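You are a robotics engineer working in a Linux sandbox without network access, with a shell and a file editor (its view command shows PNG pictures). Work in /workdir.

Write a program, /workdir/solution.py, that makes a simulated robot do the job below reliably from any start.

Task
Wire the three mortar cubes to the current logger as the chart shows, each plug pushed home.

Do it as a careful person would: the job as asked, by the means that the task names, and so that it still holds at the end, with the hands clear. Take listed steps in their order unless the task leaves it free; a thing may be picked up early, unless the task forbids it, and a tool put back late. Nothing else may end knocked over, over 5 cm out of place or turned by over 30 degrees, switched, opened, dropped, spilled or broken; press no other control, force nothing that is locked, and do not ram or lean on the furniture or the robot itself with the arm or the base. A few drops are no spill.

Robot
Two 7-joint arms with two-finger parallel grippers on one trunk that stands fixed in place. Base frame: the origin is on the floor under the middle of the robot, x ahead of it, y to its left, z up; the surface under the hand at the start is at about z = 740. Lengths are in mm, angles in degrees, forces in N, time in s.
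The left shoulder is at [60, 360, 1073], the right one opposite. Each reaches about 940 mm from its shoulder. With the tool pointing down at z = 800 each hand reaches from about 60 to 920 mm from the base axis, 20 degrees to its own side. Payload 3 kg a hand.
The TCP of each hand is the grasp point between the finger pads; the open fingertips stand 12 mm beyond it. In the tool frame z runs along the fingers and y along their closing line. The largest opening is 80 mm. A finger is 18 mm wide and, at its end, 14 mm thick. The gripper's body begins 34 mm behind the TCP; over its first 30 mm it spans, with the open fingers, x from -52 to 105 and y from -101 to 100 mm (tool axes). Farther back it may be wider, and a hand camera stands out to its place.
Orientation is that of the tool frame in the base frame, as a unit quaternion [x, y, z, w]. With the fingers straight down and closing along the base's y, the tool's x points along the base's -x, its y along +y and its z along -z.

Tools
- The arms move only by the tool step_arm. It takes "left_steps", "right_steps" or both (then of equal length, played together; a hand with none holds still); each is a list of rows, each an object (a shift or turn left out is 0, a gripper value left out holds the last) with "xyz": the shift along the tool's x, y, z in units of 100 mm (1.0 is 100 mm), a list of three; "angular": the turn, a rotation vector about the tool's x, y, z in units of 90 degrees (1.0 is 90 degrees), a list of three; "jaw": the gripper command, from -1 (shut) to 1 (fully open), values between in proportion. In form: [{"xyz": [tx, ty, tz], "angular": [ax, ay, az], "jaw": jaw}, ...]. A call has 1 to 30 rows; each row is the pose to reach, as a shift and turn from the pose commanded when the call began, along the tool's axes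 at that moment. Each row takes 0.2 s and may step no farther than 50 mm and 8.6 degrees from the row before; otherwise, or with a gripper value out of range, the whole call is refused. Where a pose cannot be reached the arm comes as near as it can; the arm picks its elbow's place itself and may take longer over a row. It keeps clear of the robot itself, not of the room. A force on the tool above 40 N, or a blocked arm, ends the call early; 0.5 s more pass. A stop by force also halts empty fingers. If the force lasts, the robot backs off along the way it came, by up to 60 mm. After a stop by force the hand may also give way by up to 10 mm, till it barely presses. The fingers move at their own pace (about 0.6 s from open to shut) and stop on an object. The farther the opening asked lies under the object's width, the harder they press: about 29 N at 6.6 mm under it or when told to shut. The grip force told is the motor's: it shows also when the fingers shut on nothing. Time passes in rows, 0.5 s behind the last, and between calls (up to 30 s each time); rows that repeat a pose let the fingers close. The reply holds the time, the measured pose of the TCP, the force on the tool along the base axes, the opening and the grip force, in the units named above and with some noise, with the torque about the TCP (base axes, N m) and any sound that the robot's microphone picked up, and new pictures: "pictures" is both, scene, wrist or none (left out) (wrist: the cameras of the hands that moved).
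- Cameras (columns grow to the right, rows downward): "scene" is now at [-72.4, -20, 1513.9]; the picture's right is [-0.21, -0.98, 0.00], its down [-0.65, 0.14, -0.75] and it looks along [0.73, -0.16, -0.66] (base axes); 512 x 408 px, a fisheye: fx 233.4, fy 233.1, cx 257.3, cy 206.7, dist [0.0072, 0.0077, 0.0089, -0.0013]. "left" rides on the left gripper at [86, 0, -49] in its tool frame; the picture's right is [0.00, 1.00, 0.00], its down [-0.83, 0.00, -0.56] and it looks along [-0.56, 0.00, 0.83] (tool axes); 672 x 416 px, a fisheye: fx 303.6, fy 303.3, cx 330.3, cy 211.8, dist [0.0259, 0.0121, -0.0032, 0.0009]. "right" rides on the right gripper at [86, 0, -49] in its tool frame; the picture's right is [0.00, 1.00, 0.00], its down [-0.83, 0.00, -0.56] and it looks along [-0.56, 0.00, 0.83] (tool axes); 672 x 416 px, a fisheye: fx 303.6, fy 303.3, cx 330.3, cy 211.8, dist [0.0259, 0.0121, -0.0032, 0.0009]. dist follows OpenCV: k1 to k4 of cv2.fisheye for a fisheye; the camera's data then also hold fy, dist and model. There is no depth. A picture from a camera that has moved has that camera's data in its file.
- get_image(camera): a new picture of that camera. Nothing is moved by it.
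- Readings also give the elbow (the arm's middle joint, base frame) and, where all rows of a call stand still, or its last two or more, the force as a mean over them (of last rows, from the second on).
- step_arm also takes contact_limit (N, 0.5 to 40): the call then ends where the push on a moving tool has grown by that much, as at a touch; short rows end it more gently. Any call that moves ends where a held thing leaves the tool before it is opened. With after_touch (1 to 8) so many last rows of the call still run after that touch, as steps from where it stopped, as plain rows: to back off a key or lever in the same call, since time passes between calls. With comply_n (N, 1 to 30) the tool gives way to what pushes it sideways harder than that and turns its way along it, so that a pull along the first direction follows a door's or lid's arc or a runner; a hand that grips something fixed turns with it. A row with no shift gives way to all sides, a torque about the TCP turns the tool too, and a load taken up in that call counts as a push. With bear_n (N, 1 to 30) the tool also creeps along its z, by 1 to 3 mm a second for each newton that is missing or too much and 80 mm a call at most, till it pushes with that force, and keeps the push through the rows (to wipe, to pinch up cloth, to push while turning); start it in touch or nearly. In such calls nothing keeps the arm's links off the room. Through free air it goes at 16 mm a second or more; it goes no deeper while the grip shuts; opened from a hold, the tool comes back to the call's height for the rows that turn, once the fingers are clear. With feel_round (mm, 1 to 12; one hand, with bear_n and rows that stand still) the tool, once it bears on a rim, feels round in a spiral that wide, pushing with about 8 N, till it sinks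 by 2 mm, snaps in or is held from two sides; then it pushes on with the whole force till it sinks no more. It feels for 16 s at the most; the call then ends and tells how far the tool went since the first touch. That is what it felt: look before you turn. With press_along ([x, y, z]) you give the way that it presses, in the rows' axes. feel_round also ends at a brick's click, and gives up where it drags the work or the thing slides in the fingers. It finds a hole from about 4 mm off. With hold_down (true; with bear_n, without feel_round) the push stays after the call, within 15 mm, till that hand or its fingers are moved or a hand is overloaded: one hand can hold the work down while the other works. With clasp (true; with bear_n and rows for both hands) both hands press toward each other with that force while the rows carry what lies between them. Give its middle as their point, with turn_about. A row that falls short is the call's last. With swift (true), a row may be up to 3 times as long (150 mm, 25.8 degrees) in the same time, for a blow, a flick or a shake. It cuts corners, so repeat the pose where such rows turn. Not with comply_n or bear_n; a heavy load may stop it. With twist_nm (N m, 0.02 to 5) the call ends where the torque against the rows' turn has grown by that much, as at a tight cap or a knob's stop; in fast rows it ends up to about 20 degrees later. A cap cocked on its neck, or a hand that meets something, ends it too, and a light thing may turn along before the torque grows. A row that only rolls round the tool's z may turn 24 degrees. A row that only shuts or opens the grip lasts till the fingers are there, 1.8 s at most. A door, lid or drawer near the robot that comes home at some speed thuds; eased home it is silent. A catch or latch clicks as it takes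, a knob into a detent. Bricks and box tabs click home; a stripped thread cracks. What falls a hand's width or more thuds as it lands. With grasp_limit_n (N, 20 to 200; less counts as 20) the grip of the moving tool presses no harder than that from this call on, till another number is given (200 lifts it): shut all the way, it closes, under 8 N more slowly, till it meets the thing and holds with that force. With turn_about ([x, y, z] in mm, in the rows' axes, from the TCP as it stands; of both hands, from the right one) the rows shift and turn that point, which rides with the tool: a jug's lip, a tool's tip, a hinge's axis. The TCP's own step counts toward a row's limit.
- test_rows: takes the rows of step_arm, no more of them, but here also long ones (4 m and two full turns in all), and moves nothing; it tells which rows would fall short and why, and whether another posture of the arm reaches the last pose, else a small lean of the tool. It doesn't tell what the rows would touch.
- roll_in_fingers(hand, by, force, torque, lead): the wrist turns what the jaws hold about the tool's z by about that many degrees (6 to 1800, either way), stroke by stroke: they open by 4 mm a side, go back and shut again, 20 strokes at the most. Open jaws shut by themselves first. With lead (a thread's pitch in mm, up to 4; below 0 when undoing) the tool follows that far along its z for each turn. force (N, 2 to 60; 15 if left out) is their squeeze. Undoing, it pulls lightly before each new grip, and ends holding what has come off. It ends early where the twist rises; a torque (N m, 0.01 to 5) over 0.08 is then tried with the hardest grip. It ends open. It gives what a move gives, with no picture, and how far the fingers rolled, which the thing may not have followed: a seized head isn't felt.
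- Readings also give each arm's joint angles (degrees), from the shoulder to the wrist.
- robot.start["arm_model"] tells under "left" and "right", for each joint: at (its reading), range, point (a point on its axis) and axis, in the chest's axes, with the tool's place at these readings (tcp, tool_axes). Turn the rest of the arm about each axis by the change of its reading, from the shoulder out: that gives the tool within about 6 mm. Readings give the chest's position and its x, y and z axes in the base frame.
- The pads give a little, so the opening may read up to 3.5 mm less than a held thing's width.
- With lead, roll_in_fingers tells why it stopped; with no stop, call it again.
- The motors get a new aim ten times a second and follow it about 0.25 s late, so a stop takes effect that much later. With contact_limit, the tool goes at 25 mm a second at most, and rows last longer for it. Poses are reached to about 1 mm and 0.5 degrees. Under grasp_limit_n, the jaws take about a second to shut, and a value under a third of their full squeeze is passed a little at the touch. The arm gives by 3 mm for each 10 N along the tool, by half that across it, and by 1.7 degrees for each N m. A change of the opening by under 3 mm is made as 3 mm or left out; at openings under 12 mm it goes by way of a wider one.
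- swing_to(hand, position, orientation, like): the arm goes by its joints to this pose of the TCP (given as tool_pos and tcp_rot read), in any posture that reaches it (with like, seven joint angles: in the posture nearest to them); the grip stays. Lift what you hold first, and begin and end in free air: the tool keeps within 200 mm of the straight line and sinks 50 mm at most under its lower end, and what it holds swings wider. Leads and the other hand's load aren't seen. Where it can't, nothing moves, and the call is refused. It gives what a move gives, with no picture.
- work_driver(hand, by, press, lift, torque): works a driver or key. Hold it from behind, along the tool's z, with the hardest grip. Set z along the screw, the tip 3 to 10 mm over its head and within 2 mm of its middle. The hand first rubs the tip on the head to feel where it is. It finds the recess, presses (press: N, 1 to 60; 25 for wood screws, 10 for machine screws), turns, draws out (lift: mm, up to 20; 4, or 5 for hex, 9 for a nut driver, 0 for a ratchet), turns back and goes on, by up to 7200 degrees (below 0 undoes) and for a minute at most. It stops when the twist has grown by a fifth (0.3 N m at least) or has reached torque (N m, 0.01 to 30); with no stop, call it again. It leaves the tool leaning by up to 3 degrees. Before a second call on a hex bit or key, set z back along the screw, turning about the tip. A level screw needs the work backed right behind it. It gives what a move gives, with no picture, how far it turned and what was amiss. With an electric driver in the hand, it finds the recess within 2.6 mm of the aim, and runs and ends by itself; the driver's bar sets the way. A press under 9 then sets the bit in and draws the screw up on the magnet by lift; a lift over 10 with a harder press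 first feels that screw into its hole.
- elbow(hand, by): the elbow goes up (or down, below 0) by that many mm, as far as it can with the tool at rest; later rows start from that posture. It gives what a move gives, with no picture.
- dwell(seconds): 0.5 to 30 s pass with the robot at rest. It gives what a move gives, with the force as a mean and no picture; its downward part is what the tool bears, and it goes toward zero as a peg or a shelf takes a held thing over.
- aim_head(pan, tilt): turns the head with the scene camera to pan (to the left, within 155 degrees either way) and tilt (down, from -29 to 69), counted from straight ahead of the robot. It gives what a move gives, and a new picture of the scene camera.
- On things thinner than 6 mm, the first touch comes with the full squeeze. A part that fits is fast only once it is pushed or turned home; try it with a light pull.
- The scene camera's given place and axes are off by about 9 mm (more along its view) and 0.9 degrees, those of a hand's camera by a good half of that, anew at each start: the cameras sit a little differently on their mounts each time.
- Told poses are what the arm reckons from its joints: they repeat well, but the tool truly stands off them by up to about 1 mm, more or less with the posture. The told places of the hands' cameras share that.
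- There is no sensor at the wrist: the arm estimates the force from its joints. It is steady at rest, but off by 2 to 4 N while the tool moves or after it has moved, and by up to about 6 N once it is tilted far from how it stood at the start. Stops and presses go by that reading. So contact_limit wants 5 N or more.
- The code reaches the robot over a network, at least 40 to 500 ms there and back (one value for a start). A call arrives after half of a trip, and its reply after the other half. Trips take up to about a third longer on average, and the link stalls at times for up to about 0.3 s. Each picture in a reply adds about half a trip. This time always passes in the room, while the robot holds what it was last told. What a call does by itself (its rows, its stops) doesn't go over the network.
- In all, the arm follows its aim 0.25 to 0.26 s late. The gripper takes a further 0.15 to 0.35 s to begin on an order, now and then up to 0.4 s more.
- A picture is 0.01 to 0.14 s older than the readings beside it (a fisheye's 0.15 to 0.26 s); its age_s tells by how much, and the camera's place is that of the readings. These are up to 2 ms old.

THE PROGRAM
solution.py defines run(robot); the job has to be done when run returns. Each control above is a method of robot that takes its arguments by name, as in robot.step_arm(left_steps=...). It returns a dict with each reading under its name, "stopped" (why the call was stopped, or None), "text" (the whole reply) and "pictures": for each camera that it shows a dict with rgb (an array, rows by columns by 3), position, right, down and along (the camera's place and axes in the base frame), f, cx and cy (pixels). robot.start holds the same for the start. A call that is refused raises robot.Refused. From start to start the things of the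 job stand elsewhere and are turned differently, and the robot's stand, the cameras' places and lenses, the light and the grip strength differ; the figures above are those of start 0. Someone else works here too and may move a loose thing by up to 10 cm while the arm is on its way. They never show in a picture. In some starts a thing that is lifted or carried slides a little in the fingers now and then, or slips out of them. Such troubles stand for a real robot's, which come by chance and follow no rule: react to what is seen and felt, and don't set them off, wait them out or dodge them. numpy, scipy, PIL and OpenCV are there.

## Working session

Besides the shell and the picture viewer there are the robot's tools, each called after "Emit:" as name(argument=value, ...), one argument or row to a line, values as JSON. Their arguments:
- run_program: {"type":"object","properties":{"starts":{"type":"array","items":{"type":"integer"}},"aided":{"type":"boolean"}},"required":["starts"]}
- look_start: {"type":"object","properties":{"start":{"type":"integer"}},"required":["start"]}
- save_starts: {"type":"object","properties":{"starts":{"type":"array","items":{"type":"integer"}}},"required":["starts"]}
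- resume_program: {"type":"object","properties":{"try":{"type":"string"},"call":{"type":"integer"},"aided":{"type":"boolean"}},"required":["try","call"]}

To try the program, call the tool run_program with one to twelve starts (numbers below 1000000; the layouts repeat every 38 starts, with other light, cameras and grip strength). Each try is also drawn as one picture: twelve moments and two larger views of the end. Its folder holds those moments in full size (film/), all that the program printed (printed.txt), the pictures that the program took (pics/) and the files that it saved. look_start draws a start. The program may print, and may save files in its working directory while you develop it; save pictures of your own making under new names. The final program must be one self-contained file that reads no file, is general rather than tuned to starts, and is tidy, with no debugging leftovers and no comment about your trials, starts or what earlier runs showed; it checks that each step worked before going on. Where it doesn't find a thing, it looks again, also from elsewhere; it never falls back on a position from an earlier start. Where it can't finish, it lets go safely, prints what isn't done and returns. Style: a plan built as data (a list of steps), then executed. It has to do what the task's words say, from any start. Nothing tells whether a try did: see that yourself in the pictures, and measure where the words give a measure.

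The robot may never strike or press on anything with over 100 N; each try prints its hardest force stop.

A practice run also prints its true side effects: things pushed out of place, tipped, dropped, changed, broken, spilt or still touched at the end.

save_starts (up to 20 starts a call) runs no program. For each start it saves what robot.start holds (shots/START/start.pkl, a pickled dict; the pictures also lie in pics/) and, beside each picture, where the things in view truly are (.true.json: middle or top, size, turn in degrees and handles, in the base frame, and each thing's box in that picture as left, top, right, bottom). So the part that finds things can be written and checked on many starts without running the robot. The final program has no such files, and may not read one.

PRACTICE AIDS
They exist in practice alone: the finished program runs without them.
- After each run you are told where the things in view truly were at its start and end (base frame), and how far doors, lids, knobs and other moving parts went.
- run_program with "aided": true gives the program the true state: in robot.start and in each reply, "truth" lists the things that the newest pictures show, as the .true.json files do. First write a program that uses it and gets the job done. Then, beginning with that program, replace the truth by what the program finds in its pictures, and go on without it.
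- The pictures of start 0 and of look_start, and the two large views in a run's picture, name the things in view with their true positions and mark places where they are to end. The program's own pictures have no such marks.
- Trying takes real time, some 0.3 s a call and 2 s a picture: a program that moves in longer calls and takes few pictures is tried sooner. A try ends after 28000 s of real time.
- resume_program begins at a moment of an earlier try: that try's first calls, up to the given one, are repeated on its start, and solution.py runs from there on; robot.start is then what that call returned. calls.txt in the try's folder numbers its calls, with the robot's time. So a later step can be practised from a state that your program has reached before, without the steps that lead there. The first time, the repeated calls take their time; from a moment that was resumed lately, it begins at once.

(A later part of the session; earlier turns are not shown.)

```bash
cd /workdir; sed -n 255,440p src/g_job.py
```

```text
        return plan

    def seek(self, end):
        """Finds a plug that does not show by the cable from the lead's other end; gives the plan and that cable."""
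        partner, x = end["partner"], self.logger.middle[0]
        if partner["socket"]:
            thing, index = partner["socket"]
            partner = dict(partner, place=thing.point(-BODY_LENGTH / 2, thing.offsets[index]), yaw=thing.yaw)
        sought = [spot for kind, spot in end["tries"] if kind == "seek"]
        position = np.array([x - 90, (partner["place"][1] + end["place"][1]) / 2 + (0, 60, -60)[len(sought) % 3], VIEW_Z])
        view = self.peer(self.nearest_hand(position), position, (0, -18, 0))
        plan = self.flatten(view, (x - 420, view.position[1] - 450), (x + 40, view.position[1] + 450))
        taken = [other["place"] for other in self.ends if other is not end and other["seen"] and not other["socket"]]
        plug, path = far_end(plan, partner, end["place"], taken + sought[-2:])
        note(" sought", plug["place"], round(plug["yaw"]), round(plug["score"], 2), "call", len(LOG))
        end.update(plug, sent=None)
        end["tries"].append(("seek", plug["place"]))
        return plan, path


# ---------------------------------------------------------------- the job

TILTS = (10.0, 16.0, 22.0)      # with which a plug is taken and plugged in; more tilt reaches farther
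EFFORT = {"plug": 0.0, "rake": 0.8, "move": 0.9, "cable": 1.2}      # of the ways to get at a plug
FEELING, SLIDING, LATCHING = 12.0, 22.0, 29.0       # pushes on a plug


class Job(Bench):
    """The handling of the leads."""

    def __init__(self, robot):
        super().__init__(robot)
        self.held = None

    def recover(self):
        """After a setback: lays down what is held and lifts the hands."""
        self.scanned = False
        try:
            if self.held:
                self.lay_down(HANDS)
        finally:
            if self.held:
                self.let_go(self.held["hand"])
        self.rise()

    # ---- taking plugs and laying them down

    def send(self, end, place, yaw):
        """Notes where a plug is being taken."""
        end["sent"], end["partner"]["stirred"], self.scanned = {"place": np.array(place), "yaw": yaw}, True, False
        self.checked.clear()

    def hover(self, hand, grip, look=False):
        return self.visit(hand, grip.position + 60 * UP, grip.angles, grip.opening, look)

    def set_down(self, hand, position):
        """Lowers the fingers till they touch; gives how far above the position that was."""
        self.scanned = False
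        self.rig.move(hand, position + 17 * UP, step=16)
        self.rig.move(hand, position - 4 * UP, step=2.0, contact_limit=5)
        return self.rig.position(hand)[2] - position[2]

    def let_go(self, hand, opening=AJAR):
        self.held = None
        self.rig.shift(hand, 0.8 * UP)
        self.rig.jaws(hand, opening)
        self.rig.shift(hand, 50 * UP, step=15)

    def hold(self, hand, end, grip):
        self.held = {"hand": hand, "end": end, "grip": grip, "turn": 0.0 if grip.length else wrap(end["yaw"] - grip.angles[0])}
        self.send(end, end["place"], end["yaw"])

    def bring(self, position, angles=None):
        """Carries what is held; where its cable is caught, puts it back where it was taken."""
        rig, hand, end, grip = self.rig, self.held["hand"], self.held["end"], self.held["grip"]
        if not rig.haul(hand, position, angles):
            self.send(end, end["place"], end["yaw"])
            end["tries"] += [(kind, grip.spot) for kind in (["cable"] if grip.length else ["plug", "move"] * 2)]
            back = (rig.wrist_yaw(hand, grip.position, grip.angles[0]), *grip.angles[1:])
            if rig.haul(hand, (*grip.position[:2], rig.aim[hand][0][2]), back, limit=9.0):
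                self.set_down(hand, grip.position + 4 * UP)
            self.let_go(hand, 36.0)
            raise Setback("a cable was caught")

    def take(self, hand, end, grip, plan):
        """Takes a plug by its body; gives the place of the pin's tip in the tool frame."""
        rig, axis, aside = self.rig, heading(end["yaw"]), heading(end["yaw"] + 90)
        near = self.flatten(self.hover(hand, grip, look=True), end["place"][:2] - 70, end["place"][:2] + 70, 0.5)
        again = refine_plug(near, end["colour"], end["place"], end["yaw"])
        note(" hover", round(again["score"], 2), (again["place"] - end["place"]) @ tool_axes(end["yaw"]), round(wrap(again["yaw"] - end["yaw"]), 1))
        if again["score"] < 0.0:
            end["stirred"] = end["partner"]["stirred"] = True
            raise Setback("a plug was not where it had been seen")
        position = grip.position + np.clip((again["place"] - end["place"]) @ aside, -5, 5) * (again["score"] > 0.5) * aside
        above = self.set_down(hand, position)
        table = above if abs(above) < 2.2 else 0.5
        if above < 6.0:
            rig.move(hand, position + max(table + grip.rise, above + 0.3) * UP, step=4)
            rig.jaws(hand, 0.0)
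        note(" touch", round(above, 1), "rise", grip.rise, "opening", grip.opening, "width", rig.width(hand))
        if not 9.0 < rig.width(hand) < 11.7:
            end["stirred"] = True
            end["tries"] += [("plug", grip.spot), ("move", grip.spot)]
            self.let_go(hand, grip.opening)
            raise Setback("a plug could not be taken")
        self.hold(hand, end, grip)
        tip = end["place"] + (BODY_LENGTH / 2 + PIN_LENGTH) * axis + table * UP
        tip = (tip - rig.position(hand)) @ tool_axes(*grip.angles) * (1, 0, 1)
        covered = litter(plan, clutter_about(plan, end)[0], end["place"], end["yaw"], (0, 40), (5, 11)).min() > 2
        if covered and room(self.things, rig.aim[hand][0] - 36 * axis, grip.angles, 11.0) > 4:
            note(" backing out")
            self.bring(rig.aim[hand][0] + 5 * UP - 36 * axis)
        return tip

    def awkward(self, hand, grip):
        """What it costs a hand to turn as a grip needs."""
        yaw = self.rig.wrist_yaw(hand, grip.position, grip.angles[0])
        return abs(yaw) / 900 + self.rig.strain(hand, grip.position, yaw) / 100

    def resting_place(self, hands):
        """A bare spot on which the held plug can be laid, and from which one of these hands can take it."""
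        rig, hand, end = self.rig, self.held["hand"], self.held["end"]
        ahead, (yaw_now, tilt, _) = self.held["grip"].length, rig.angles(hand)
        here = rig.position(hand) + ahead * heading(yaw_now)
        best, least = (self.held["grip"], end["place"], end["yaw"]), math.inf
        spots = itertools.product(np.arange(self.edge + 65, self.logger.middle[0] - 90, 20.0),
                                  self.logger.middle[1] + np.arange(-340, 341, 20.0), (-60, -30, 0, 30, 60))
        for x, y, turn in spots:
            place, yaw = np.array([x, y, PLUG_Z]), yaw_now + turn
            cost = np.linalg.norm((place - here)[:2]) / 100 + abs(turn) / 90
            if cost < least and np.linalg.norm(place - end["partner"]["place"]) < 480:
                mine = Grip(place - ahead * heading(yaw), yaw, tilt, AJAR)
                next_one = Grip(place, yaw + self.held["turn"], TILTS[0], AJAR)
                cost += abs(rig.wrist_yaw(hand, place, yaw) - yaw) + rig.strain(hand, place, yaw) / 10
                cost += max(self.edge + 30 - (place - max(ahead + 30, 100) * heading(next_one.angles[0]))[0], 0) / 20
                takers = [other for other in hands if next_one.spare_reach(rig, other) > 15 and self.allowed(other, place)]
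                if cost < least and takers and mine.spare_reach(rig, hand) > 0 and self.allowed(hand, mine.spot):
                    cost += min(self.awkward(other, next_one) for other in takers)
                    cost += 40 * (1 - bare_share(self.plans, place, next_one.angles[0]))
                    if cost < least and min(mine.room(self.things), next_one.room(self.things)) > 12:
                        best, least = (mine, place, next_one.angles[0]), cost
        note(" lay down", best[1], round(best[2]), round(least, 2))
        return best

    def trailing_place(self):
        """A spot to which a cable that is pinched far from its plug can be drawn, so that the plug trails into the open."""
        rig, hand, end, grip = self.rig, self.held["hand"], self.held["end"], self.held["grip"]
        partner = end["partner"]
        slack = CABLE_LENGTH - grip.length if partner["socket"] else math.inf
        best, least = (grip, end["place"], end["yaw"]), math.inf
        for x, y in itertools.product(np.arange(self.edge + 20, self.logger.middle[0] - 90, 20.0),
                                      self.logger.middle[1] + np.arange(-440, 441, 20.0)):
            mine = Grip((x, y, PLUG_Z), *grip.angles[:2], AJAR)
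            way = end["place"] - mine.spot
            drawn = max(np.linalg.norm(way) - 0.9 * grip.length, 0.0)
            next_one = Grip(end["place"] - drawn * unit(way), yaw_of(way), TILTS[0], AJAR)
            cost = abs(110 - drawn) / 30 + np.linalg.norm(mine.spot - grip.spot) / 200
            if (cost < least and np.linalg.norm(mine.spot - partner["place"]) < slack and self.allowed(hand, mine.spot)
                    and mine.spare_reach(rig, hand) > 0 and mine.room(self.things) > 12):
                cost += 10 * (1 - bare_share(self.plans, next_one.spot, yaw_of(way))) + max(15 - next_one.room(self.things), 0) / 10
                if cost < least:
                    best, least = (mine, next_one.spot, yaw_of(way)), cost
        note(" lay trail", best[0].spot, best[1], round(least, 2))
        return best

    def lay_down(self, hands):
        rig, hand = self.rig, self.held["hand"]
        grip, *pose = self.trailing_place() if self.held["grip"].length > 130 else self.resting_place(hands)
        yaw, here = rig.wrist_yaw(hand, grip.position, grip.angles[0]), rig.aim[hand][0]
        self.send(self.held["end"], *pose)
        self.bring((*here[:2], TRAVEL_Z - 20))
        self.bring((*grip.position[:2], TRAVEL_Z - 20), (yaw, *grip.angles[1:]))
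        self.set_down(hand, grip.position + 4 * UP)
        self.let_go(hand)

    def rake(self, hand, end, grip):
        """Draws a plug that lies too near the things toward the robot, with shut fingers."""
        rig = self.rig
        for way in np.arange(20.0, 150.0, 8.0):
            after = Grip(end["place"] - (way, 0, 0), end["yaw"], TILTS[0], AJAR)
            if after.room(self.things) > 14:
                break
        self.hover(hand, grip)
        above = self.set_down(hand, grip.position)
        note(" rake", grip.spot, grip.angles[1], "touch", round(above, 1), "way", round(way))
        self.send(end, after.spot, end["yaw"])
```

```bash
cd /workdir; cat src/h_plan.py src/f_grips.py dev/dbg.py
```

```text
# ---------------------------------------------------------------- the plan

Step = collections.namedtuple("Step", "what action done tries ready", defaults=[lambda: True])
PATIENCE = 8                    # tries of a step before the others get their turn
TIME_LIMIT = 5000.0


def hangs(job, lead):
    """Whether a lead runs over the table's front edge soon behind a plug."""
    return any((tail(end) - 130 * heading(end["yaw"]))[0] < job.edge for end in lead)


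def moves_for(job, lead, link):
    """Which plug of a lead goes to which socket, untwisted; the farther plug goes first if there is room to take it."""
    (cube, channel), pole = link, COLOURS.index(lead[0]["colour"])
    ends = sorted(lead, key=lambda end: -np.cross(facing(lead), end["place"])[2])
    sockets = sorted([(cube, pole), (job.logger, 2 * channel + pole)], key=lambda socket: -socket[0].socket(socket[1])[1])
    moves = sorted(((end, *socket) for end, socket in zip(ends, sockets)), key=lambda move: -move[0]["place"][0])
    farther = moves[0][0]
    return moves if Grip(farther["place"], farther["yaw"], TILTS[0], AJAR).room(job.things) > 4 else moves[::-1]


def best_moves(job):
    """Hanging leads go first, then the farthest; each goes to a cube near it, at sockets that are free to reach by then."""
    leads = sorted(job.leads, key=lambda lead: (not hangs(job, lead), -lead[0]["place"][0] - lead[1]["place"][0]))
    in_the_way, options = functools.cache(job.in_the_way), []
    for orders in itertools.product(itertools.permutations(job.links), repeat=len(COLOURS)):
        links, moves, cost = dict(zip(COLOURS, map(iter, orders))), [], 0.0
        for lead in leads:
            link = next(links[lead[0]["colour"]])
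            cost += (((lead[0]["place"] - 150 * facing(lead))[1] - link[0].middle[1]) / 300) ** 2
            for end, thing, index in moves_for(job, lead, link):
                cost += len(set(in_the_way(thing, index)) - {move[1] for move in moves})
                moves.append((end, thing, index))
        options.append((cost, moves))
    return min(options, key=lambda option: option[0])[1]


def opening_steps(job):
    return [Step("find the cubes and the logger", job.survey, lambda: job.things, 3),
            Step("read the chart", job.read_chart, lambda: job.links, 3),
            Step("find the six leads", job.find_leads, lambda: job.leads, 3)]


def wiring_steps(job):
    plugging = [Step(f"plug a {end['colour']} lead into {thing.socket_name(index)}",
                     functools.partial(job.plug_in, end, thing, index), functools.partial(end.get, "home"), 24,
                     functools.partial(job.reachable, thing, index))
                for end, thing, index in best_moves(job)]
    checking = [Step(f"check the plugs in {thing.name}", functools.partial(job.check_plugs, thing),
                     functools.partial(job.checked.__contains__, thing), 6, lambda: all(end["home"] for end in job.ends))
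                for thing in job.things]
    return plugging + checking


def execute(job, steps):
    """Repeats the first step that is ready till its check holds, and so on; gives what is not done."""
    tries, reasons, troubles = collections.Counter(), {}, (Setback, job.rig.robot.Refused, ValueError, cv2.error)
    while job.rig.state["t"] < TIME_LIMIT:
        due = [step for step in steps if not step.done() and tries[step] < step.tries]
        if not due:
            break
        step = min(due, key=lambda step: (not step.ready(), tries[step] // PATIENCE))
        tries[step] += 1
        try:
            step.action()
        except troubles as trouble:
            reasons[step] = trouble
            note("SETBACK", str(trouble)[:150] if isinstance(trouble, Setback) else "BUG " + traceback.format_exc(), "call", len(LOG))
            with contextlib.suppress(*troubles):
                job.recover()
    return [f"{step.what} ({reasons.get(step, 'no success')})" for step in steps if not step.done()]


def run(robot):
    job, failures = Job(robot), []
    for step in opening_steps(job):
        failures = failures or execute(job, [step])
    failures = failures or execute(job, wiring_steps(job))
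    try:
        job.withdraw()
    except (Setback, robot.Refused) as trouble:
        failures.append(f"take the hands back ({trouble})")
    print("not done: " + "; ".join(failures) if failures else "all six leads are plugged home")


# ---------------------------------------------------------------- choosing grips

FINGER_LENGTH = 12.0            # beyond the TCP
FINGER_WIDTH = 18.0
FINGER_THICKNESS = 14.0
CABLE = 3.5


def hand_points(opening):
    """Points over the outside of fingers, gripper and camera, in the tool frame."""
    half = opening / 2
    fingers = [(x, side * (half + y), z) for x in (-10, 10) for side in (-1, 1)
               for y, z in ((0, 12), (8, 12), (15, 12), (0, -10), (10, -10), (20, -10), (0, -34), (14, -34), (28, -34))]
    body = [(side * x, y, z) for y in np.linspace(-102, 102, 19) for side in (-1, 1)
            for x, z in ((7, -35), (21, -35), (24, -55), (26, -75), (28, -100))]
    fittings = [(x, y, z) for y in (-17, -6, 6, 17)
                for x, z in ((-52, -90), (-52, -70), (-52, -49), (-36, -49), (70, -40), (90, -36), (108, -50))]
    return np.array(fingers + body + fittings, float)


def room(things, position, angles, opening):
    """How far a hand in this pose stays from the things."""
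    points = position + hand_points(opening) @ tool_axes(*angles).T
    return min(thing.gap(points) for thing in things)


class Grip:
    """Fingers standing on the table about a spot.

    Rise is how far they keep above it as they shut, length how far the spot lies from the plug along its cable."""

    def __init__(self, spot, yaw, tilt, opening, kind="plug", trouble=0.0, rise=0.0, length=0.0):
        self.spot, self.angles, self.opening = np.array(spot, float), (yaw, tilt, 0.0), opening
        self.kind, self.trouble, self.rise, self.length = kind, trouble, rise, length
        lean = math.radians(tilt)
        height = TABLE_Z + FINGER_LENGTH * math.cos(lean) + FINGER_WIDTH / 2 * math.sin(lean)
        back = (height + rise - PLUG_Z) * math.tan(lean)
        self.position = np.array([spot[0], spot[1], height]) - back * heading(yaw)

    def room(self, things):
        return room(things, self.position, self.angles, self.opening)

    def spare_reach(self, rig, hand):
        return rig.spare_reach(hand, self.position, self.angles)


def patch(spot, yaw, along, across):
    """A grid of points a millimetre apart about a spot, over ranges along and across a yaw."""
    return grid(spot + along[0] * heading(yaw) + across[0] * heading(yaw + 90), heading(yaw), heading(yaw + 90),
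                int(along[1] - along[0]) + 1, int(across[1] - across[0]) + 1)


def litter(plan, layer, spot, yaw, along, across):
    """The dark area in square millimetres to the left and to the right of a spot."""
    return np.array([np.sum(plan.read(layer, patch(spot, yaw, along, span)) > 0.55)
                     for span in (across, (-across[1], -across[0]))])


def clutter_about(plan, plug):
    """What lies about a plug, and of that what is as thick as a plug."""
    offset = plan.points - plug["place"]
    along, across = offset @ heading(plug["yaw"]), np.abs(offset @ heading(plug["yaw"] + 90))
    clutter = plan.dark * ~((across < np.where(along < 17, 7.5, 4.5)) & (along > -28) & (along < 35))
    disc = cv2.getStructuringElement(cv2.MORPH_ELLIPSE, (int(7 / plan.cell) | 1,) * 2)
    return clutter, cv2.morphologyEx(clutter.astype(np.float32), cv2.MORPH_OPEN, disc)


def crossed(plan, plug, clutter, along):
    """How likely it is that a cable lies across this stretch of a plug."""
    other = plan.mask[COLOURS[plug["colour"] == "red"]]
    if litter(plan, other, plug["place"], plug["yaw"], (along[0], min(along[1], 12)), (0, 2)).min() > 3:
        return 1.0
    wider = (along[0] - 4, along[1] + 4)
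    own = clutter * (plan.mask[plug["colour"]] > 0.4)
    return 0.6 * (litter(plan, own, plug["place"], plug["yaw"], wider, (8, 10)).min() > 2)


def plug_grips(plan, plug, tilts):
    """The ways to take a lying plug by its body: so that it can be plugged in, or otherwise only to move it."""
    clutter, thick = clutter_about(plan, plug)
    grips = []
    manners = ((0, 22.0), (0, 17.0), (180, 22.0), (150, 32.0), (210, 32.0))
    for along, (turn, opening) in itertools.product((-4.0, -1.0, -7.0, -10.0, 4.0, 10.0), manners):
        spot, yaw = plug["place"] + along * heading(plug["yaw"]), wrap(plug["yaw"] + turn)
        zone = (-10, 10), (5, opening / 2 + FINGER_THICKNESS + 1)
        cables, plugs = (litter(plan, layer, spot, yaw, *zone).sum() for layer in (clutter, thick))
        trouble = (0.25 * (cables > 4) + 0.003 * cables + min(plugs / 15, 2.5) + 0.01 * abs(along + 4)
                   + 0.01 * abs(22 - opening) + 2.0 * crossed(plan, plug, clutter, (along - 11, along + 11)))
        rise = CABLE + 0.3 if cables > 4 else 0.0
        grips += [Grip(spot, yaw, tilt, opening, "move" if turn or along > 0 else "plug", trouble, rise) for tilt in tilts]
    return grips


def cable_grips(plan, path):
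    """The ways to pinch a plug's cable; the best are near the plug, where nothing else lies beside it."""
    return [Grip(spot, yaw, 4.0, 15.0, "cable", length=BODY_LENGTH / 2 + CONE_LENGTH + STRIDE * (number + 1),
                 trouble=STRIDE * number / 130 + litter(plan, plan.dark, spot, yaw, (-11, 11), (5.5, 22)).sum() / 12)
            for number, (spot, yaw) in enumerate(path) if number % 2 == 0]


def rakes(plan, plug, path):
    """Where shut fingers can be set down behind a plug or its cable to draw it away from the things."""
    clutter, _ = clutter_about(plan, plug)
    stations = [(plug["place"] + along * heading(plug["yaw"]), plug["yaw"], 9.5, trouble)
                for along, trouble in ((-12, 0.0), (-22, 0.02), (0, 0.05), (20, 0.5))]
    stations += [(spot, yaw, 5.0, 0.1 + STRIDE * number / 100) for number, (spot, yaw) in enumerate(path[:40]) if number % 2]
    grips = []
    for spot, yaw, clear, trouble in stations:
        slant = abs(math.sin(math.radians(yaw)))
        if slant > 0.55:
            behind = spot + (FINGER_WIDTH / 2 + (clear + FINGER_THICKNESS * math.sqrt(1 - slant ** 2)) / slant, 0, 0)
            trouble += min(litter(plan, clutter, behind, 0.0, (-9, 9), (0, 14)).sum() / 100, 0.6)
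            grips += [Grip(behind, 0.0, tilt, 0.0, "rake", trouble + tilt / 500) for tilt in (20.0, 30.0)]
    return grips


def bare_share(plans, place, yaw):
    """How much of the table about a plug that lay there would be bare."""
    points = patch(place, yaw, (-42, 40), (-32, 32))[::2, ::2]
    return np.mean(np.max([plan.read(plan.bare, points) for plan in plans], 0))


# ---------------------------------------------------------------- the plug in the fingers

SHEET = grid((0, -8, -8), (0, 0, 0.5), (0, 0.5, 0), 84, 33)     # across the fingers, in the tool frame
PROFILE = np.array([(along, 5.1) for along in range(-15, 16, 5)] + [(-19, 3.5), (-22.5, 2.9), (-26, 2.3)])


def held_plug(sheets, eye, colour, tip, tilt):
    """How far a held plug has pitched in the fingers, and how far that has raised the tip of its pin.

    The sheets are what the hand's camera saw between the fingers before several backgrounds."""
    sheets = np.array(sheets)
    red, green = sheets[..., 0], sheets[..., 1]
    if colour == "red":
        own = np.clip(((red - green) / (red + green + 0.07) - 0.2) * 8, -1, 1).min(0)
    else:
        own = np.clip((0.5 - sheets.max((0, 3))) * 10, -1, 1)
    own = np.where(np.ptp(sheets, axis=0).max(-1) < 0.1, np.maximum(own, -0.2), own)
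    rays = unit(SHEET - eye)
    past_fingers = eye[2] + rays[..., 2] * (FINGER_WIDTH / 2 - eye[0]) / rays[..., 0] > FINGER_LENGTH + 1
    clear = (np.abs(SHEET[..., 1]) < 3.2) | past_fingers | (colour == "red")
    axis = tool_axes(0, tilt)[0]
    pivot = tip - axis * tip[0] / axis[0]
    aside, fits = unit(np.cross(pivot - eye, (0, 1, 0))), []
    for pitch, shift in itertools.product(np.arange(-36, 37, 1.5), np.arange(-6, 6.1, 0.5)):
        axis = tool_axes(0, tilt + pitch)[0]
        moved = pivot + shift * aside + np.linalg.norm(tip - pivot) * axis
        balls = moved + (PROFILE[:, :1] - BODY_LENGTH / 2 - PIN_LENGTH) * axis - eye
        inside = (PROFILE[:, 1] - np.sqrt(np.sum(balls ** 2, 1) - (rays[clear] @ balls.T) ** 2)).max(1)
        fit = own[clear] @ np.clip(2 * inside + 0.5, 0, 1) - 2.0 * abs(shift) - 0.7 * abs(pitch)
        fits.append((fit, pitch, (tool_axes(0, tilt) @ (moved - tip))[2]))
    return max(fits)[1:]

import pickle, time, traceback
_call = Rig.call
LOG = []
AUDIT = []
_LOGFILE = open('log.stream', 'wb')
def _logged(self, name, **kw):
    r = _call(self, name, **kw)
    LOG.append(None)
    pickle.dump((name, kw, r), _LOGFILE); _LOGFILE.flush()
    if r.get('t', 0) > CAP: raise RuntimeError('time cap')
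    return r
Rig.call = _logged
def save_log(job=None):
    if job: pickle.dump((job.rig.mount, AUDIT), open('audit.pkl', 'wb'))
    import resource
    note('maxrss MB', resource.getrusage(resource.RUSAGE_SELF).ru_maxrss // 1024)
np.set_printoptions(precision=1, suppress=True, linewidth=170)
NOTES = open('notes.txt', 'w')
def note(*a):
    print(*[str(x).replace('np.float64','').replace('array','') for x in a], file=NOTES, flush=True)
SCANS = []
def audit_call():
    SCANS.append(len(LOG))
def audit(job):
    AUDIT.append(dict(call=SCANS[-1], things=[dict(vars(t), plugged=list(t.plugged)) for t in job.things],
        ends=[dict(colour=e['colour'], place=e['place'].copy(), yaw=e['yaw'], seen=e['seen'], score=e['score'], socket=e['socket'] and (job.things.index(e['socket'][0]), e['socket'][1])) for e in job.ends]))
    pickle.dump((job.rig.mount, AUDIT), open('audit.pkl', 'wb'))
CAP = 2600
_withdraw, _run = Job.withdraw, run
def withdraw(job):
    if job.leads:
        next(job.table_views())
        audit(job)
    note("end t", job.rig.state["t"])
    _withdraw(job)
Job.withdraw = withdraw
def run(robot):
    try:
        _run(robot)
    except Exception as error:
        note(traceback.format_exc())
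        print("ERROR", repr(error)[:100])
    finally:
        save_log()
```

```bash
cd /workdir; cat src/d_plugs.py
```

```text
# ---------------------------------------------------------------- leads

COLOURS = ("red", "black")
PLUG_RADIUS = 5.5
PLUG_Z = TABLE_Z + PLUG_RADIUS
BODY_LENGTH = 30.0              # a plug's place is the middle of its body
PIN_LENGTH = 18.0
CONE_LENGTH = 11.0
SEATED = 11.5                   # how far the place of a plug that is home shows before its socket's ring
CABLE_LENGTH = 650.0            # from cone to cone


class Plan:
    """A view laid flat at the height of the plugs, with how red and how black each spot is against the table."""

    def __init__(self, view, low, high, hidden=(), cell=1.0, z=PLUG_Z):
        self.view, self.cell, self.low, self.z = view, cell, np.array(low[:2], float), z
        rows, columns = ((np.array(high[:2]) - self.low) / cell).astype(int)
        self.points = grid((*self.low, z), (cell, 0, 0), (0, cell, 0), rows, columns)
        rgb, seen = view.sample(self.points)
        self.rgb = cv2.GaussianBlur(rgb, (0, 0), 0.5 / cell)
        covered = np.zeros(seen.shape, np.uint8)
        for corners in hidden:
            cv2.fillConvexPoly(covered, cv2.convexHull(self.cells(corners)[:, ::-1].round().astype(np.int32)), 1)
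        self.seen = seen & (covered == 0) & ~view.behind_fingers(self.points)
        coarse = cv2.resize(cv2.GaussianBlur(rgb, (0, 0), 1.5 / cell), None, fx=cell / 2, fy=cell / 2, interpolation=cv2.INTER_AREA)
        level = cv2.morphologyEx(coarse[..., 1], cv2.MORPH_CLOSE, cv2.getStructuringElement(cv2.MORPH_ELLIPSE, (23, 23)))
        level = np.maximum(cv2.resize(cv2.GaussianBlur(level, (0, 0), 1.5), (columns, rows)), 1.0)
        bright = np.percentile(level[self.seen], 80) if self.seen.any() else 255.0
        self.table = self.seen & (level > 0.5 * bright)
        bare = self.table & (self.rgb[..., 1] > 0.9 * level) & (level > 0.8 * bright)
        cast = np.median(self.rgb[bare][:, 0] / self.rgb[bare][:, 1]) if bare.any() else 1.0
        green, red = self.rgb[..., 1] / level, self.rgb[..., 0] / (level * cast)
        reds = np.clip((red - green - 0.1) / 0.38, 0, 1)
        blacks = np.clip((0.76 - red) / 0.4, 0, 1) * np.clip(1.3 - 6 * (red - green), 0, 1)
        self.mask = {"red": reds * self.table, "black": blacks * self.table}
        self.dark = np.maximum(np.clip((0.8 - green) / 0.42, 0, 1), reds) * self.table
        self.bare = (self.table & (self.dark < 0.4)).astype(np.float32)

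    def cells(self, points):
        """Row and column at which the camera sees these points."""
        eye = self.view.position
        offset = np.asarray(points, float) - eye
        flat = eye[:2] + offset[..., :2] * ((self.z - eye[2]) / np.minimum(offset[..., 2:], -5.0))
        return (flat - self.low) / self.cell

    def front_edge(self):
        """The x at which the top begins: the strongest step in shade that runs straight across the plan."""
        shade = ndimage.uniform_filter1d(np.log(self.rgb[:170, :, 1] + 8), 11, axis=0)
        steps = np.where(self.seen[:-12][:158], shade[12:] - shade[:-12], 0.0)
        return float(self.low[0] + self.cell * (np.argmax(np.abs(steps.mean(1))) + 6))

    def read(self, layer, points):
        cells = self.cells(points)
        return ndimage.map_coordinates(layer, [cells[..., 0], cells[..., 1]], order=1, output=np.float32)


def plug_outline(places, axes, eye):
    """Points just inside and just outside the outlines of plugs as seen from eye, and points on their bodies."""
    sight = unit(places - eye)
    side = unit(np.cross(axes, sight))
    along = np.sum(axes * sight, -1, keepdims=True)
    slant = along / np.sqrt(np.maximum(1 - along ** 2, 0.05))
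    half, margin = BODY_LENGTH / 2, 1.4
    flank = [(s, sign * PLUG_RADIUS, 0, sign, 0) for s in np.linspace(-half + 2, half - 2, 7) for sign in (-1, 1)]
    cone = [(-half - s, sign * (4.3 - 0.19 * s), 0, sign, 0) for s in (5.0, 7.5, 10.0) for sign in (-1, 1)]
    front = [(half, w, 1, 0, math.sqrt(PLUG_RADIUS ** 2 - w ** 2)) for w in (-4.2, -3.6, -3.0, 3.0, 3.6, 4.2)]
    body = [(s, w, 0, 0, 0) for s in np.linspace(-half + 2, half - 2, 5) for w in (-2.5, 0, 2.5)]
    s, w, out_s, out_w, bulge = np.array(flank + cone + front + body).T
    s = s + bulge * np.abs(slant)
    edge = places[..., None, :] + s[..., None] * axes[..., None, :] + w[:, None] * side[..., None, :]
    outward = ((out_s * np.sqrt(1 + slant ** 2))[..., None] * axes[..., None, :]
               + out_w[:, None] * side[..., None, :]) * margin
    count = len(flank + cone + front)
    return (edge - outward)[..., :count, :], (edge + outward)[..., :count, :], edge[..., count:, :]


def plug_score(plan, colour, places, axes):
    """How well plugs of a colour with these places and axes fit a plan: about 1 for a free plug."""
    inner, outer, body = plug_outline(places, axes, plan.view.position)
    own = plan.mask[colour]
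    edges = plan.read(own, inner) - plan.read(own, outer)
    filled = 0.6 * plan.read(own, body) + 0.4 * plan.read(plan.dark, body)
    return (0.4 * edges[..., :14].mean(-1) + 0.25 * edges[..., 14:20].mean(-1) + 0.35 * edges[..., 20:].mean(-1)
            - 1.5 * (1 - filled.mean(-1)))


def level_axes(yaws):
    yaws = np.radians(yaws)
    return np.stack([np.cos(yaws), np.sin(yaws), np.zeros_like(yaws)], -1)


def refine_plug(plan, colour, place, yaw):
    """Climbs from a rough pose of a lying plug to the one that fits best."""
    moves = np.array(list(itertools.product((-1, 0, 1), repeat=3)), float)
    for size in (1.6, 1.6, 0.8, 0.8, 0.4, 0.4, 0.2):
        places = place + size * (1.5 * moves[:, :1] * heading(yaw) + 0.7 * moves[:, 1:2] * heading(yaw + 90))
        yaws = yaw + 2.5 * size * moves[:, 2]
        scores = plug_score(plan, colour, places, level_axes(yaws))
        best = int(np.argmax(scores))
        place, yaw = places[best], yaws[best]
    return {"colour": colour, "place": place, "yaw": wrap(yaw), "score": float(scores[best])}


def overlap(a, b):
    """Whether two plug fits lie on the same body."""
    offset = a["place"] - b["place"]
    return any(abs(offset @ heading(p["yaw"])) < 24 and abs(offset @ heading(p["yaw"] + 90)) < 8.5 for p in (a, b))


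def distinct(plugs):
    kept = []
    for plug in sorted(plugs, key=lambda p: -p["score"]):
        if not any(overlap(plug, other) for other in kept):
            kept.append(plug)
    return kept


def on_table(plan, plug):
    """Whether the table shows on both sides of a plug, as it does not along its edges."""
    sides = [grid(plug["place"] - 12 * heading(plug["yaw"]) + side * heading(plug["yaw"] + 90), 4 * heading(plug["yaw"]),
                  side / 3 * heading(plug["yaw"] + 90), 7, 6) for side in (-9.0, 9.0)]
    return all(plan.read(plan.bare, points).mean() > 0.1 for points in sides)


def find_plugs(plan, least=0.25):
    """The plugs that lie on the table in a plan."""
    plugs = []
    yaws = np.arange(0.0, 360.0, 10.0)
    for colour in COLOURS:
        thick = cv2.GaussianBlur(plan.mask[colour].astype(np.float32), (0, 0), 3.0 / plan.cell)
        spacing = int(round(2 / plan.cell))
        seeds = plan.points[::spacing, ::spacing][thick[::spacing, ::spacing] > 0.66]
        if len(seeds) > 1500:
            seeds = seeds[::len(seeds) // 1500 + 1]
        if not len(seeds):
            continue
        scores = plug_score(plan, colour, np.repeat(seeds[:, None], len(yaws), 1),
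                            np.repeat(level_axes(yaws)[None], len(seeds), 0))
        tried = []
        for index in np.argsort(-scores, axis=None)[:600]:
            seed, turn = np.unravel_index(index, scores.shape)
            if scores[seed, turn] < least - 0.3 or len(tried) > 40:
                break
            if all(np.linalg.norm(seeds[seed] - place) > 8 or abs(wrap(yaws[turn] - yaw)) > 35 for place, yaw in tried):
                tried.append((seeds[seed], yaws[turn]))
                plugs.append(refine_plug(plan, colour, seeds[seed], yaws[turn]))
    return distinct([plug for plug in plugs if plug["score"] > least and on_table(plan, plug)])


def plug_at(view, thing, index):
    """How well a plug in a socket fits a view, and how far it stands out of its seat."""
    socket, colour = thing.socket(index), COLOURS[index % 2]
    plan = Plan(view, socket[:2] - (110, 80), socket[:2] + (40, 80), cell=0.7, z=socket[2])
    poses = [(socket - (SEATED + out) * heading(yaw) + aside * heading(yaw + 90), yaw)
             for out, aside, yaw in itertools.product(range(-4, 22, 2), range(-4, 5), thing.yaw + np.arange(-10, 11, 5))]
    places, yaws = (np.array(column) for column in zip(*poses))
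    plug = refine_plug(plan, colour, *poses[np.argmax(plug_score(plan, colour, places, level_axes(yaws)))])
    return plug["score"], (socket - plug["place"]) @ heading(thing.yaw) - SEATED


def seated_plugs(view, thing):
    """The plugs at the height of a thing's sockets that point its way, each with the place of its socket."""
    plan = Plan(view, thing.middle[:2] - (150, 250), thing.middle[:2] + (60, 250), cell=0.7, z=thing.middle[2])
    return [dict(plug, socket=plug["place"] + SEATED * heading(plug["yaw"]))
            for plug in find_plugs(plan, 0.5) if abs(wrap(plug["yaw"] - thing.yaw)) < 35]


STRIDE = 4.0                    # of a traced cable


def trace(plan, colour, start, yaw, length, width=250):
    """Follows a cable by a beam search; gives for each stride the beam's points, yaws, costs and forerunners."""
    layer = np.clip(1.6 * plan.mask[colour] + 0.45 * plan.dark, 0, 1)
    layer = np.where(plan.table, layer * (1 - 0.55 * (plan.mask[colour] < 0.3 * plan.dark)), 0.55).astype(np.float32)
    turns = np.array([-18.0, -10.0, -4.0, 0.0, 4.0, 10.0, 18.0])
    points, yaws, costs = np.array([start], float), np.array([yaw], float), np.zeros(1)
    beams = []
    for _ in range(int(length / STRIDE)):
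        before = np.repeat(np.arange(len(points)), len(turns))
        bend = np.tile(turns, len(points))
        yaws = yaws[before] + bend
        points = points[before] + STRIDE * level_axes(yaws)
        costs = costs[before] + (1 - plan.read(layer, points)) + (bend / 16.0) ** 2
        order = np.argsort(costs)
        keys = np.column_stack([points[order, :2] / 1.5, yaws[order] % 360 / 8.0]).round().astype(np.int64)
        kept = order[np.sort(np.unique(keys @ (1 << 24, 1 << 8, 1), return_index=True)[1])[:width]]
        points, yaws, costs = points[kept], yaws[kept], costs[kept]
        beams.append((points, yaws, costs, before[kept]))
    return beams


def tail(plug):
    return plug["place"] - (BODY_LENGTH / 2 + CONE_LENGTH) * heading(plug["yaw"])


def retrace(beams, index):
    """The points and yaws of a traced cable, from one of its last points back to its start."""
    path = []
    for points, yaws, _, before in reversed(beams):
        path.append((points[index], wrap(yaws[index])))
        index = before[index]
    return path


def own_cable(plan, plug, length):
    """Points along a plug's cable, from the plug on, each with the yaw that leads to the plug."""
    beams = trace(plan, plug["colour"], tail(plug), plug["yaw"] + 180, length + 40, 600)
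    path = [(point, wrap(yaw + 180)) for point, yaw in retrace(beams, 0)[::-1][:int(length / STRIDE)]]
    return list(itertools.takewhile(lambda item: plan.read(plan.table.astype(np.float32), item[0][None])[0] > 0.5, path))


def far_end(plan, plug, guess, avoid):
    """Follows a plug's cable to the plug at its other end; gives that plug and the cable from there on."""
    flat = plan.cells(np.array([tail(plug), tail(plug) - 5 * heading(plug["yaw"])])) * plan.cell + plan.low
    beams = trace(plan, plug["colour"], np.array([*flat[0], PLUG_Z]), yaw_of(flat[1] - flat[0]), CABLE_LENGTH + 40, 2000)
    ends = []
    for count in range(len(beams) - 22, len(beams)):
        points, yaws, costs, _ = beams[count]
        places = points + (BODY_LENGTH / 2 + CONE_LENGTH) * level_axes(yaws)
        scores = plug_score(plan, plug["colour"], places, level_axes(yaws))
        costs = costs - 0.1 * count - 25 * np.maximum(scores, -0.5) + np.minimum(np.linalg.norm(places - guess, axis=1) / 40, 5)
        costs = costs + sum(30.0 * (np.linalg.norm(places - place, axis=1) < 20) for place in avoid)
        ends.append((costs.min(), count, int(np.argmin(costs))))
    _, count, index = min(ends)
    path = retrace(beams[:count + 1], index)
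    place = path[0][0] + (BODY_LENGTH / 2 + CONE_LENGTH) * heading(path[0][1])
    return refine_plug(plan, plug["colour"], place, path[0][1]), path[1:int(0.65 * len(path))]


def pairings(items):
    """All ways to sort items into pairs."""
    if not items:
        yield []
    for i in range(1, len(items)):
        for rest in pairings(items[1:i] + items[i + 1:]):
            yield [(items[0], items[i])] + rest


def facing(lead):
    return unit(heading(lead[0]["yaw"]) + heading(lead[1]["yaw"]))


def unlike(a, b):
    """How little two plugs look like the two ends of a folded lead."""
    offset = a["place"] - b["place"]
    return math.hypot(np.linalg.norm(offset) - 40, offset @ facing((a, b)), 0.5 * wrap(a["yaw"] - b["yaw"]))


def apart(a, b):
    return math.hypot(np.linalg.norm((a["place"] - b["place"])[:2]), 0.5 * wrap(a["yaw"] - b["yaw"]))


def chance_of(end, plug):
    """How likely a loose end is to lie as this plug does: most stay put, and those that were stirred go farthest."""
    def density(pose, spread):
        return math.exp(-apart(pose, plug) / spread) / (8 * math.pi * spread ** 3)

    if end["sent"]:
        return 0.1 * density(end, 2.5) + 0.4 * density(end["sent"], 5.0) + 0.5 * density(end["sent"], 50.0)
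    still, spread = (0.15, 60.0) if end["stirred"] else (0.7, 25.0)
    return still * density(end, 2.5) + (1 - still) * density(end, spread)


def follow(ends, plugs):
    """Tells which of the plugs now seen is which loose end; None for an end that does not show."""
    costs = np.full((len(ends), len(plugs) + len(ends)), 12.0)
    for (i, end), (j, plug) in itertools.product(enumerate(ends), enumerate(plugs)):
        gain = 25 * (min(plug["score"], 0.8) - 0.25)
        costs[i, j] = -math.log(chance_of(end, plug)) - gain if end["colour"] == plug["colour"] else 1e3
    return [plugs[j] if j < len(plugs) else None for j in optimize.linear_sum_assignment(costs)[1]]
```

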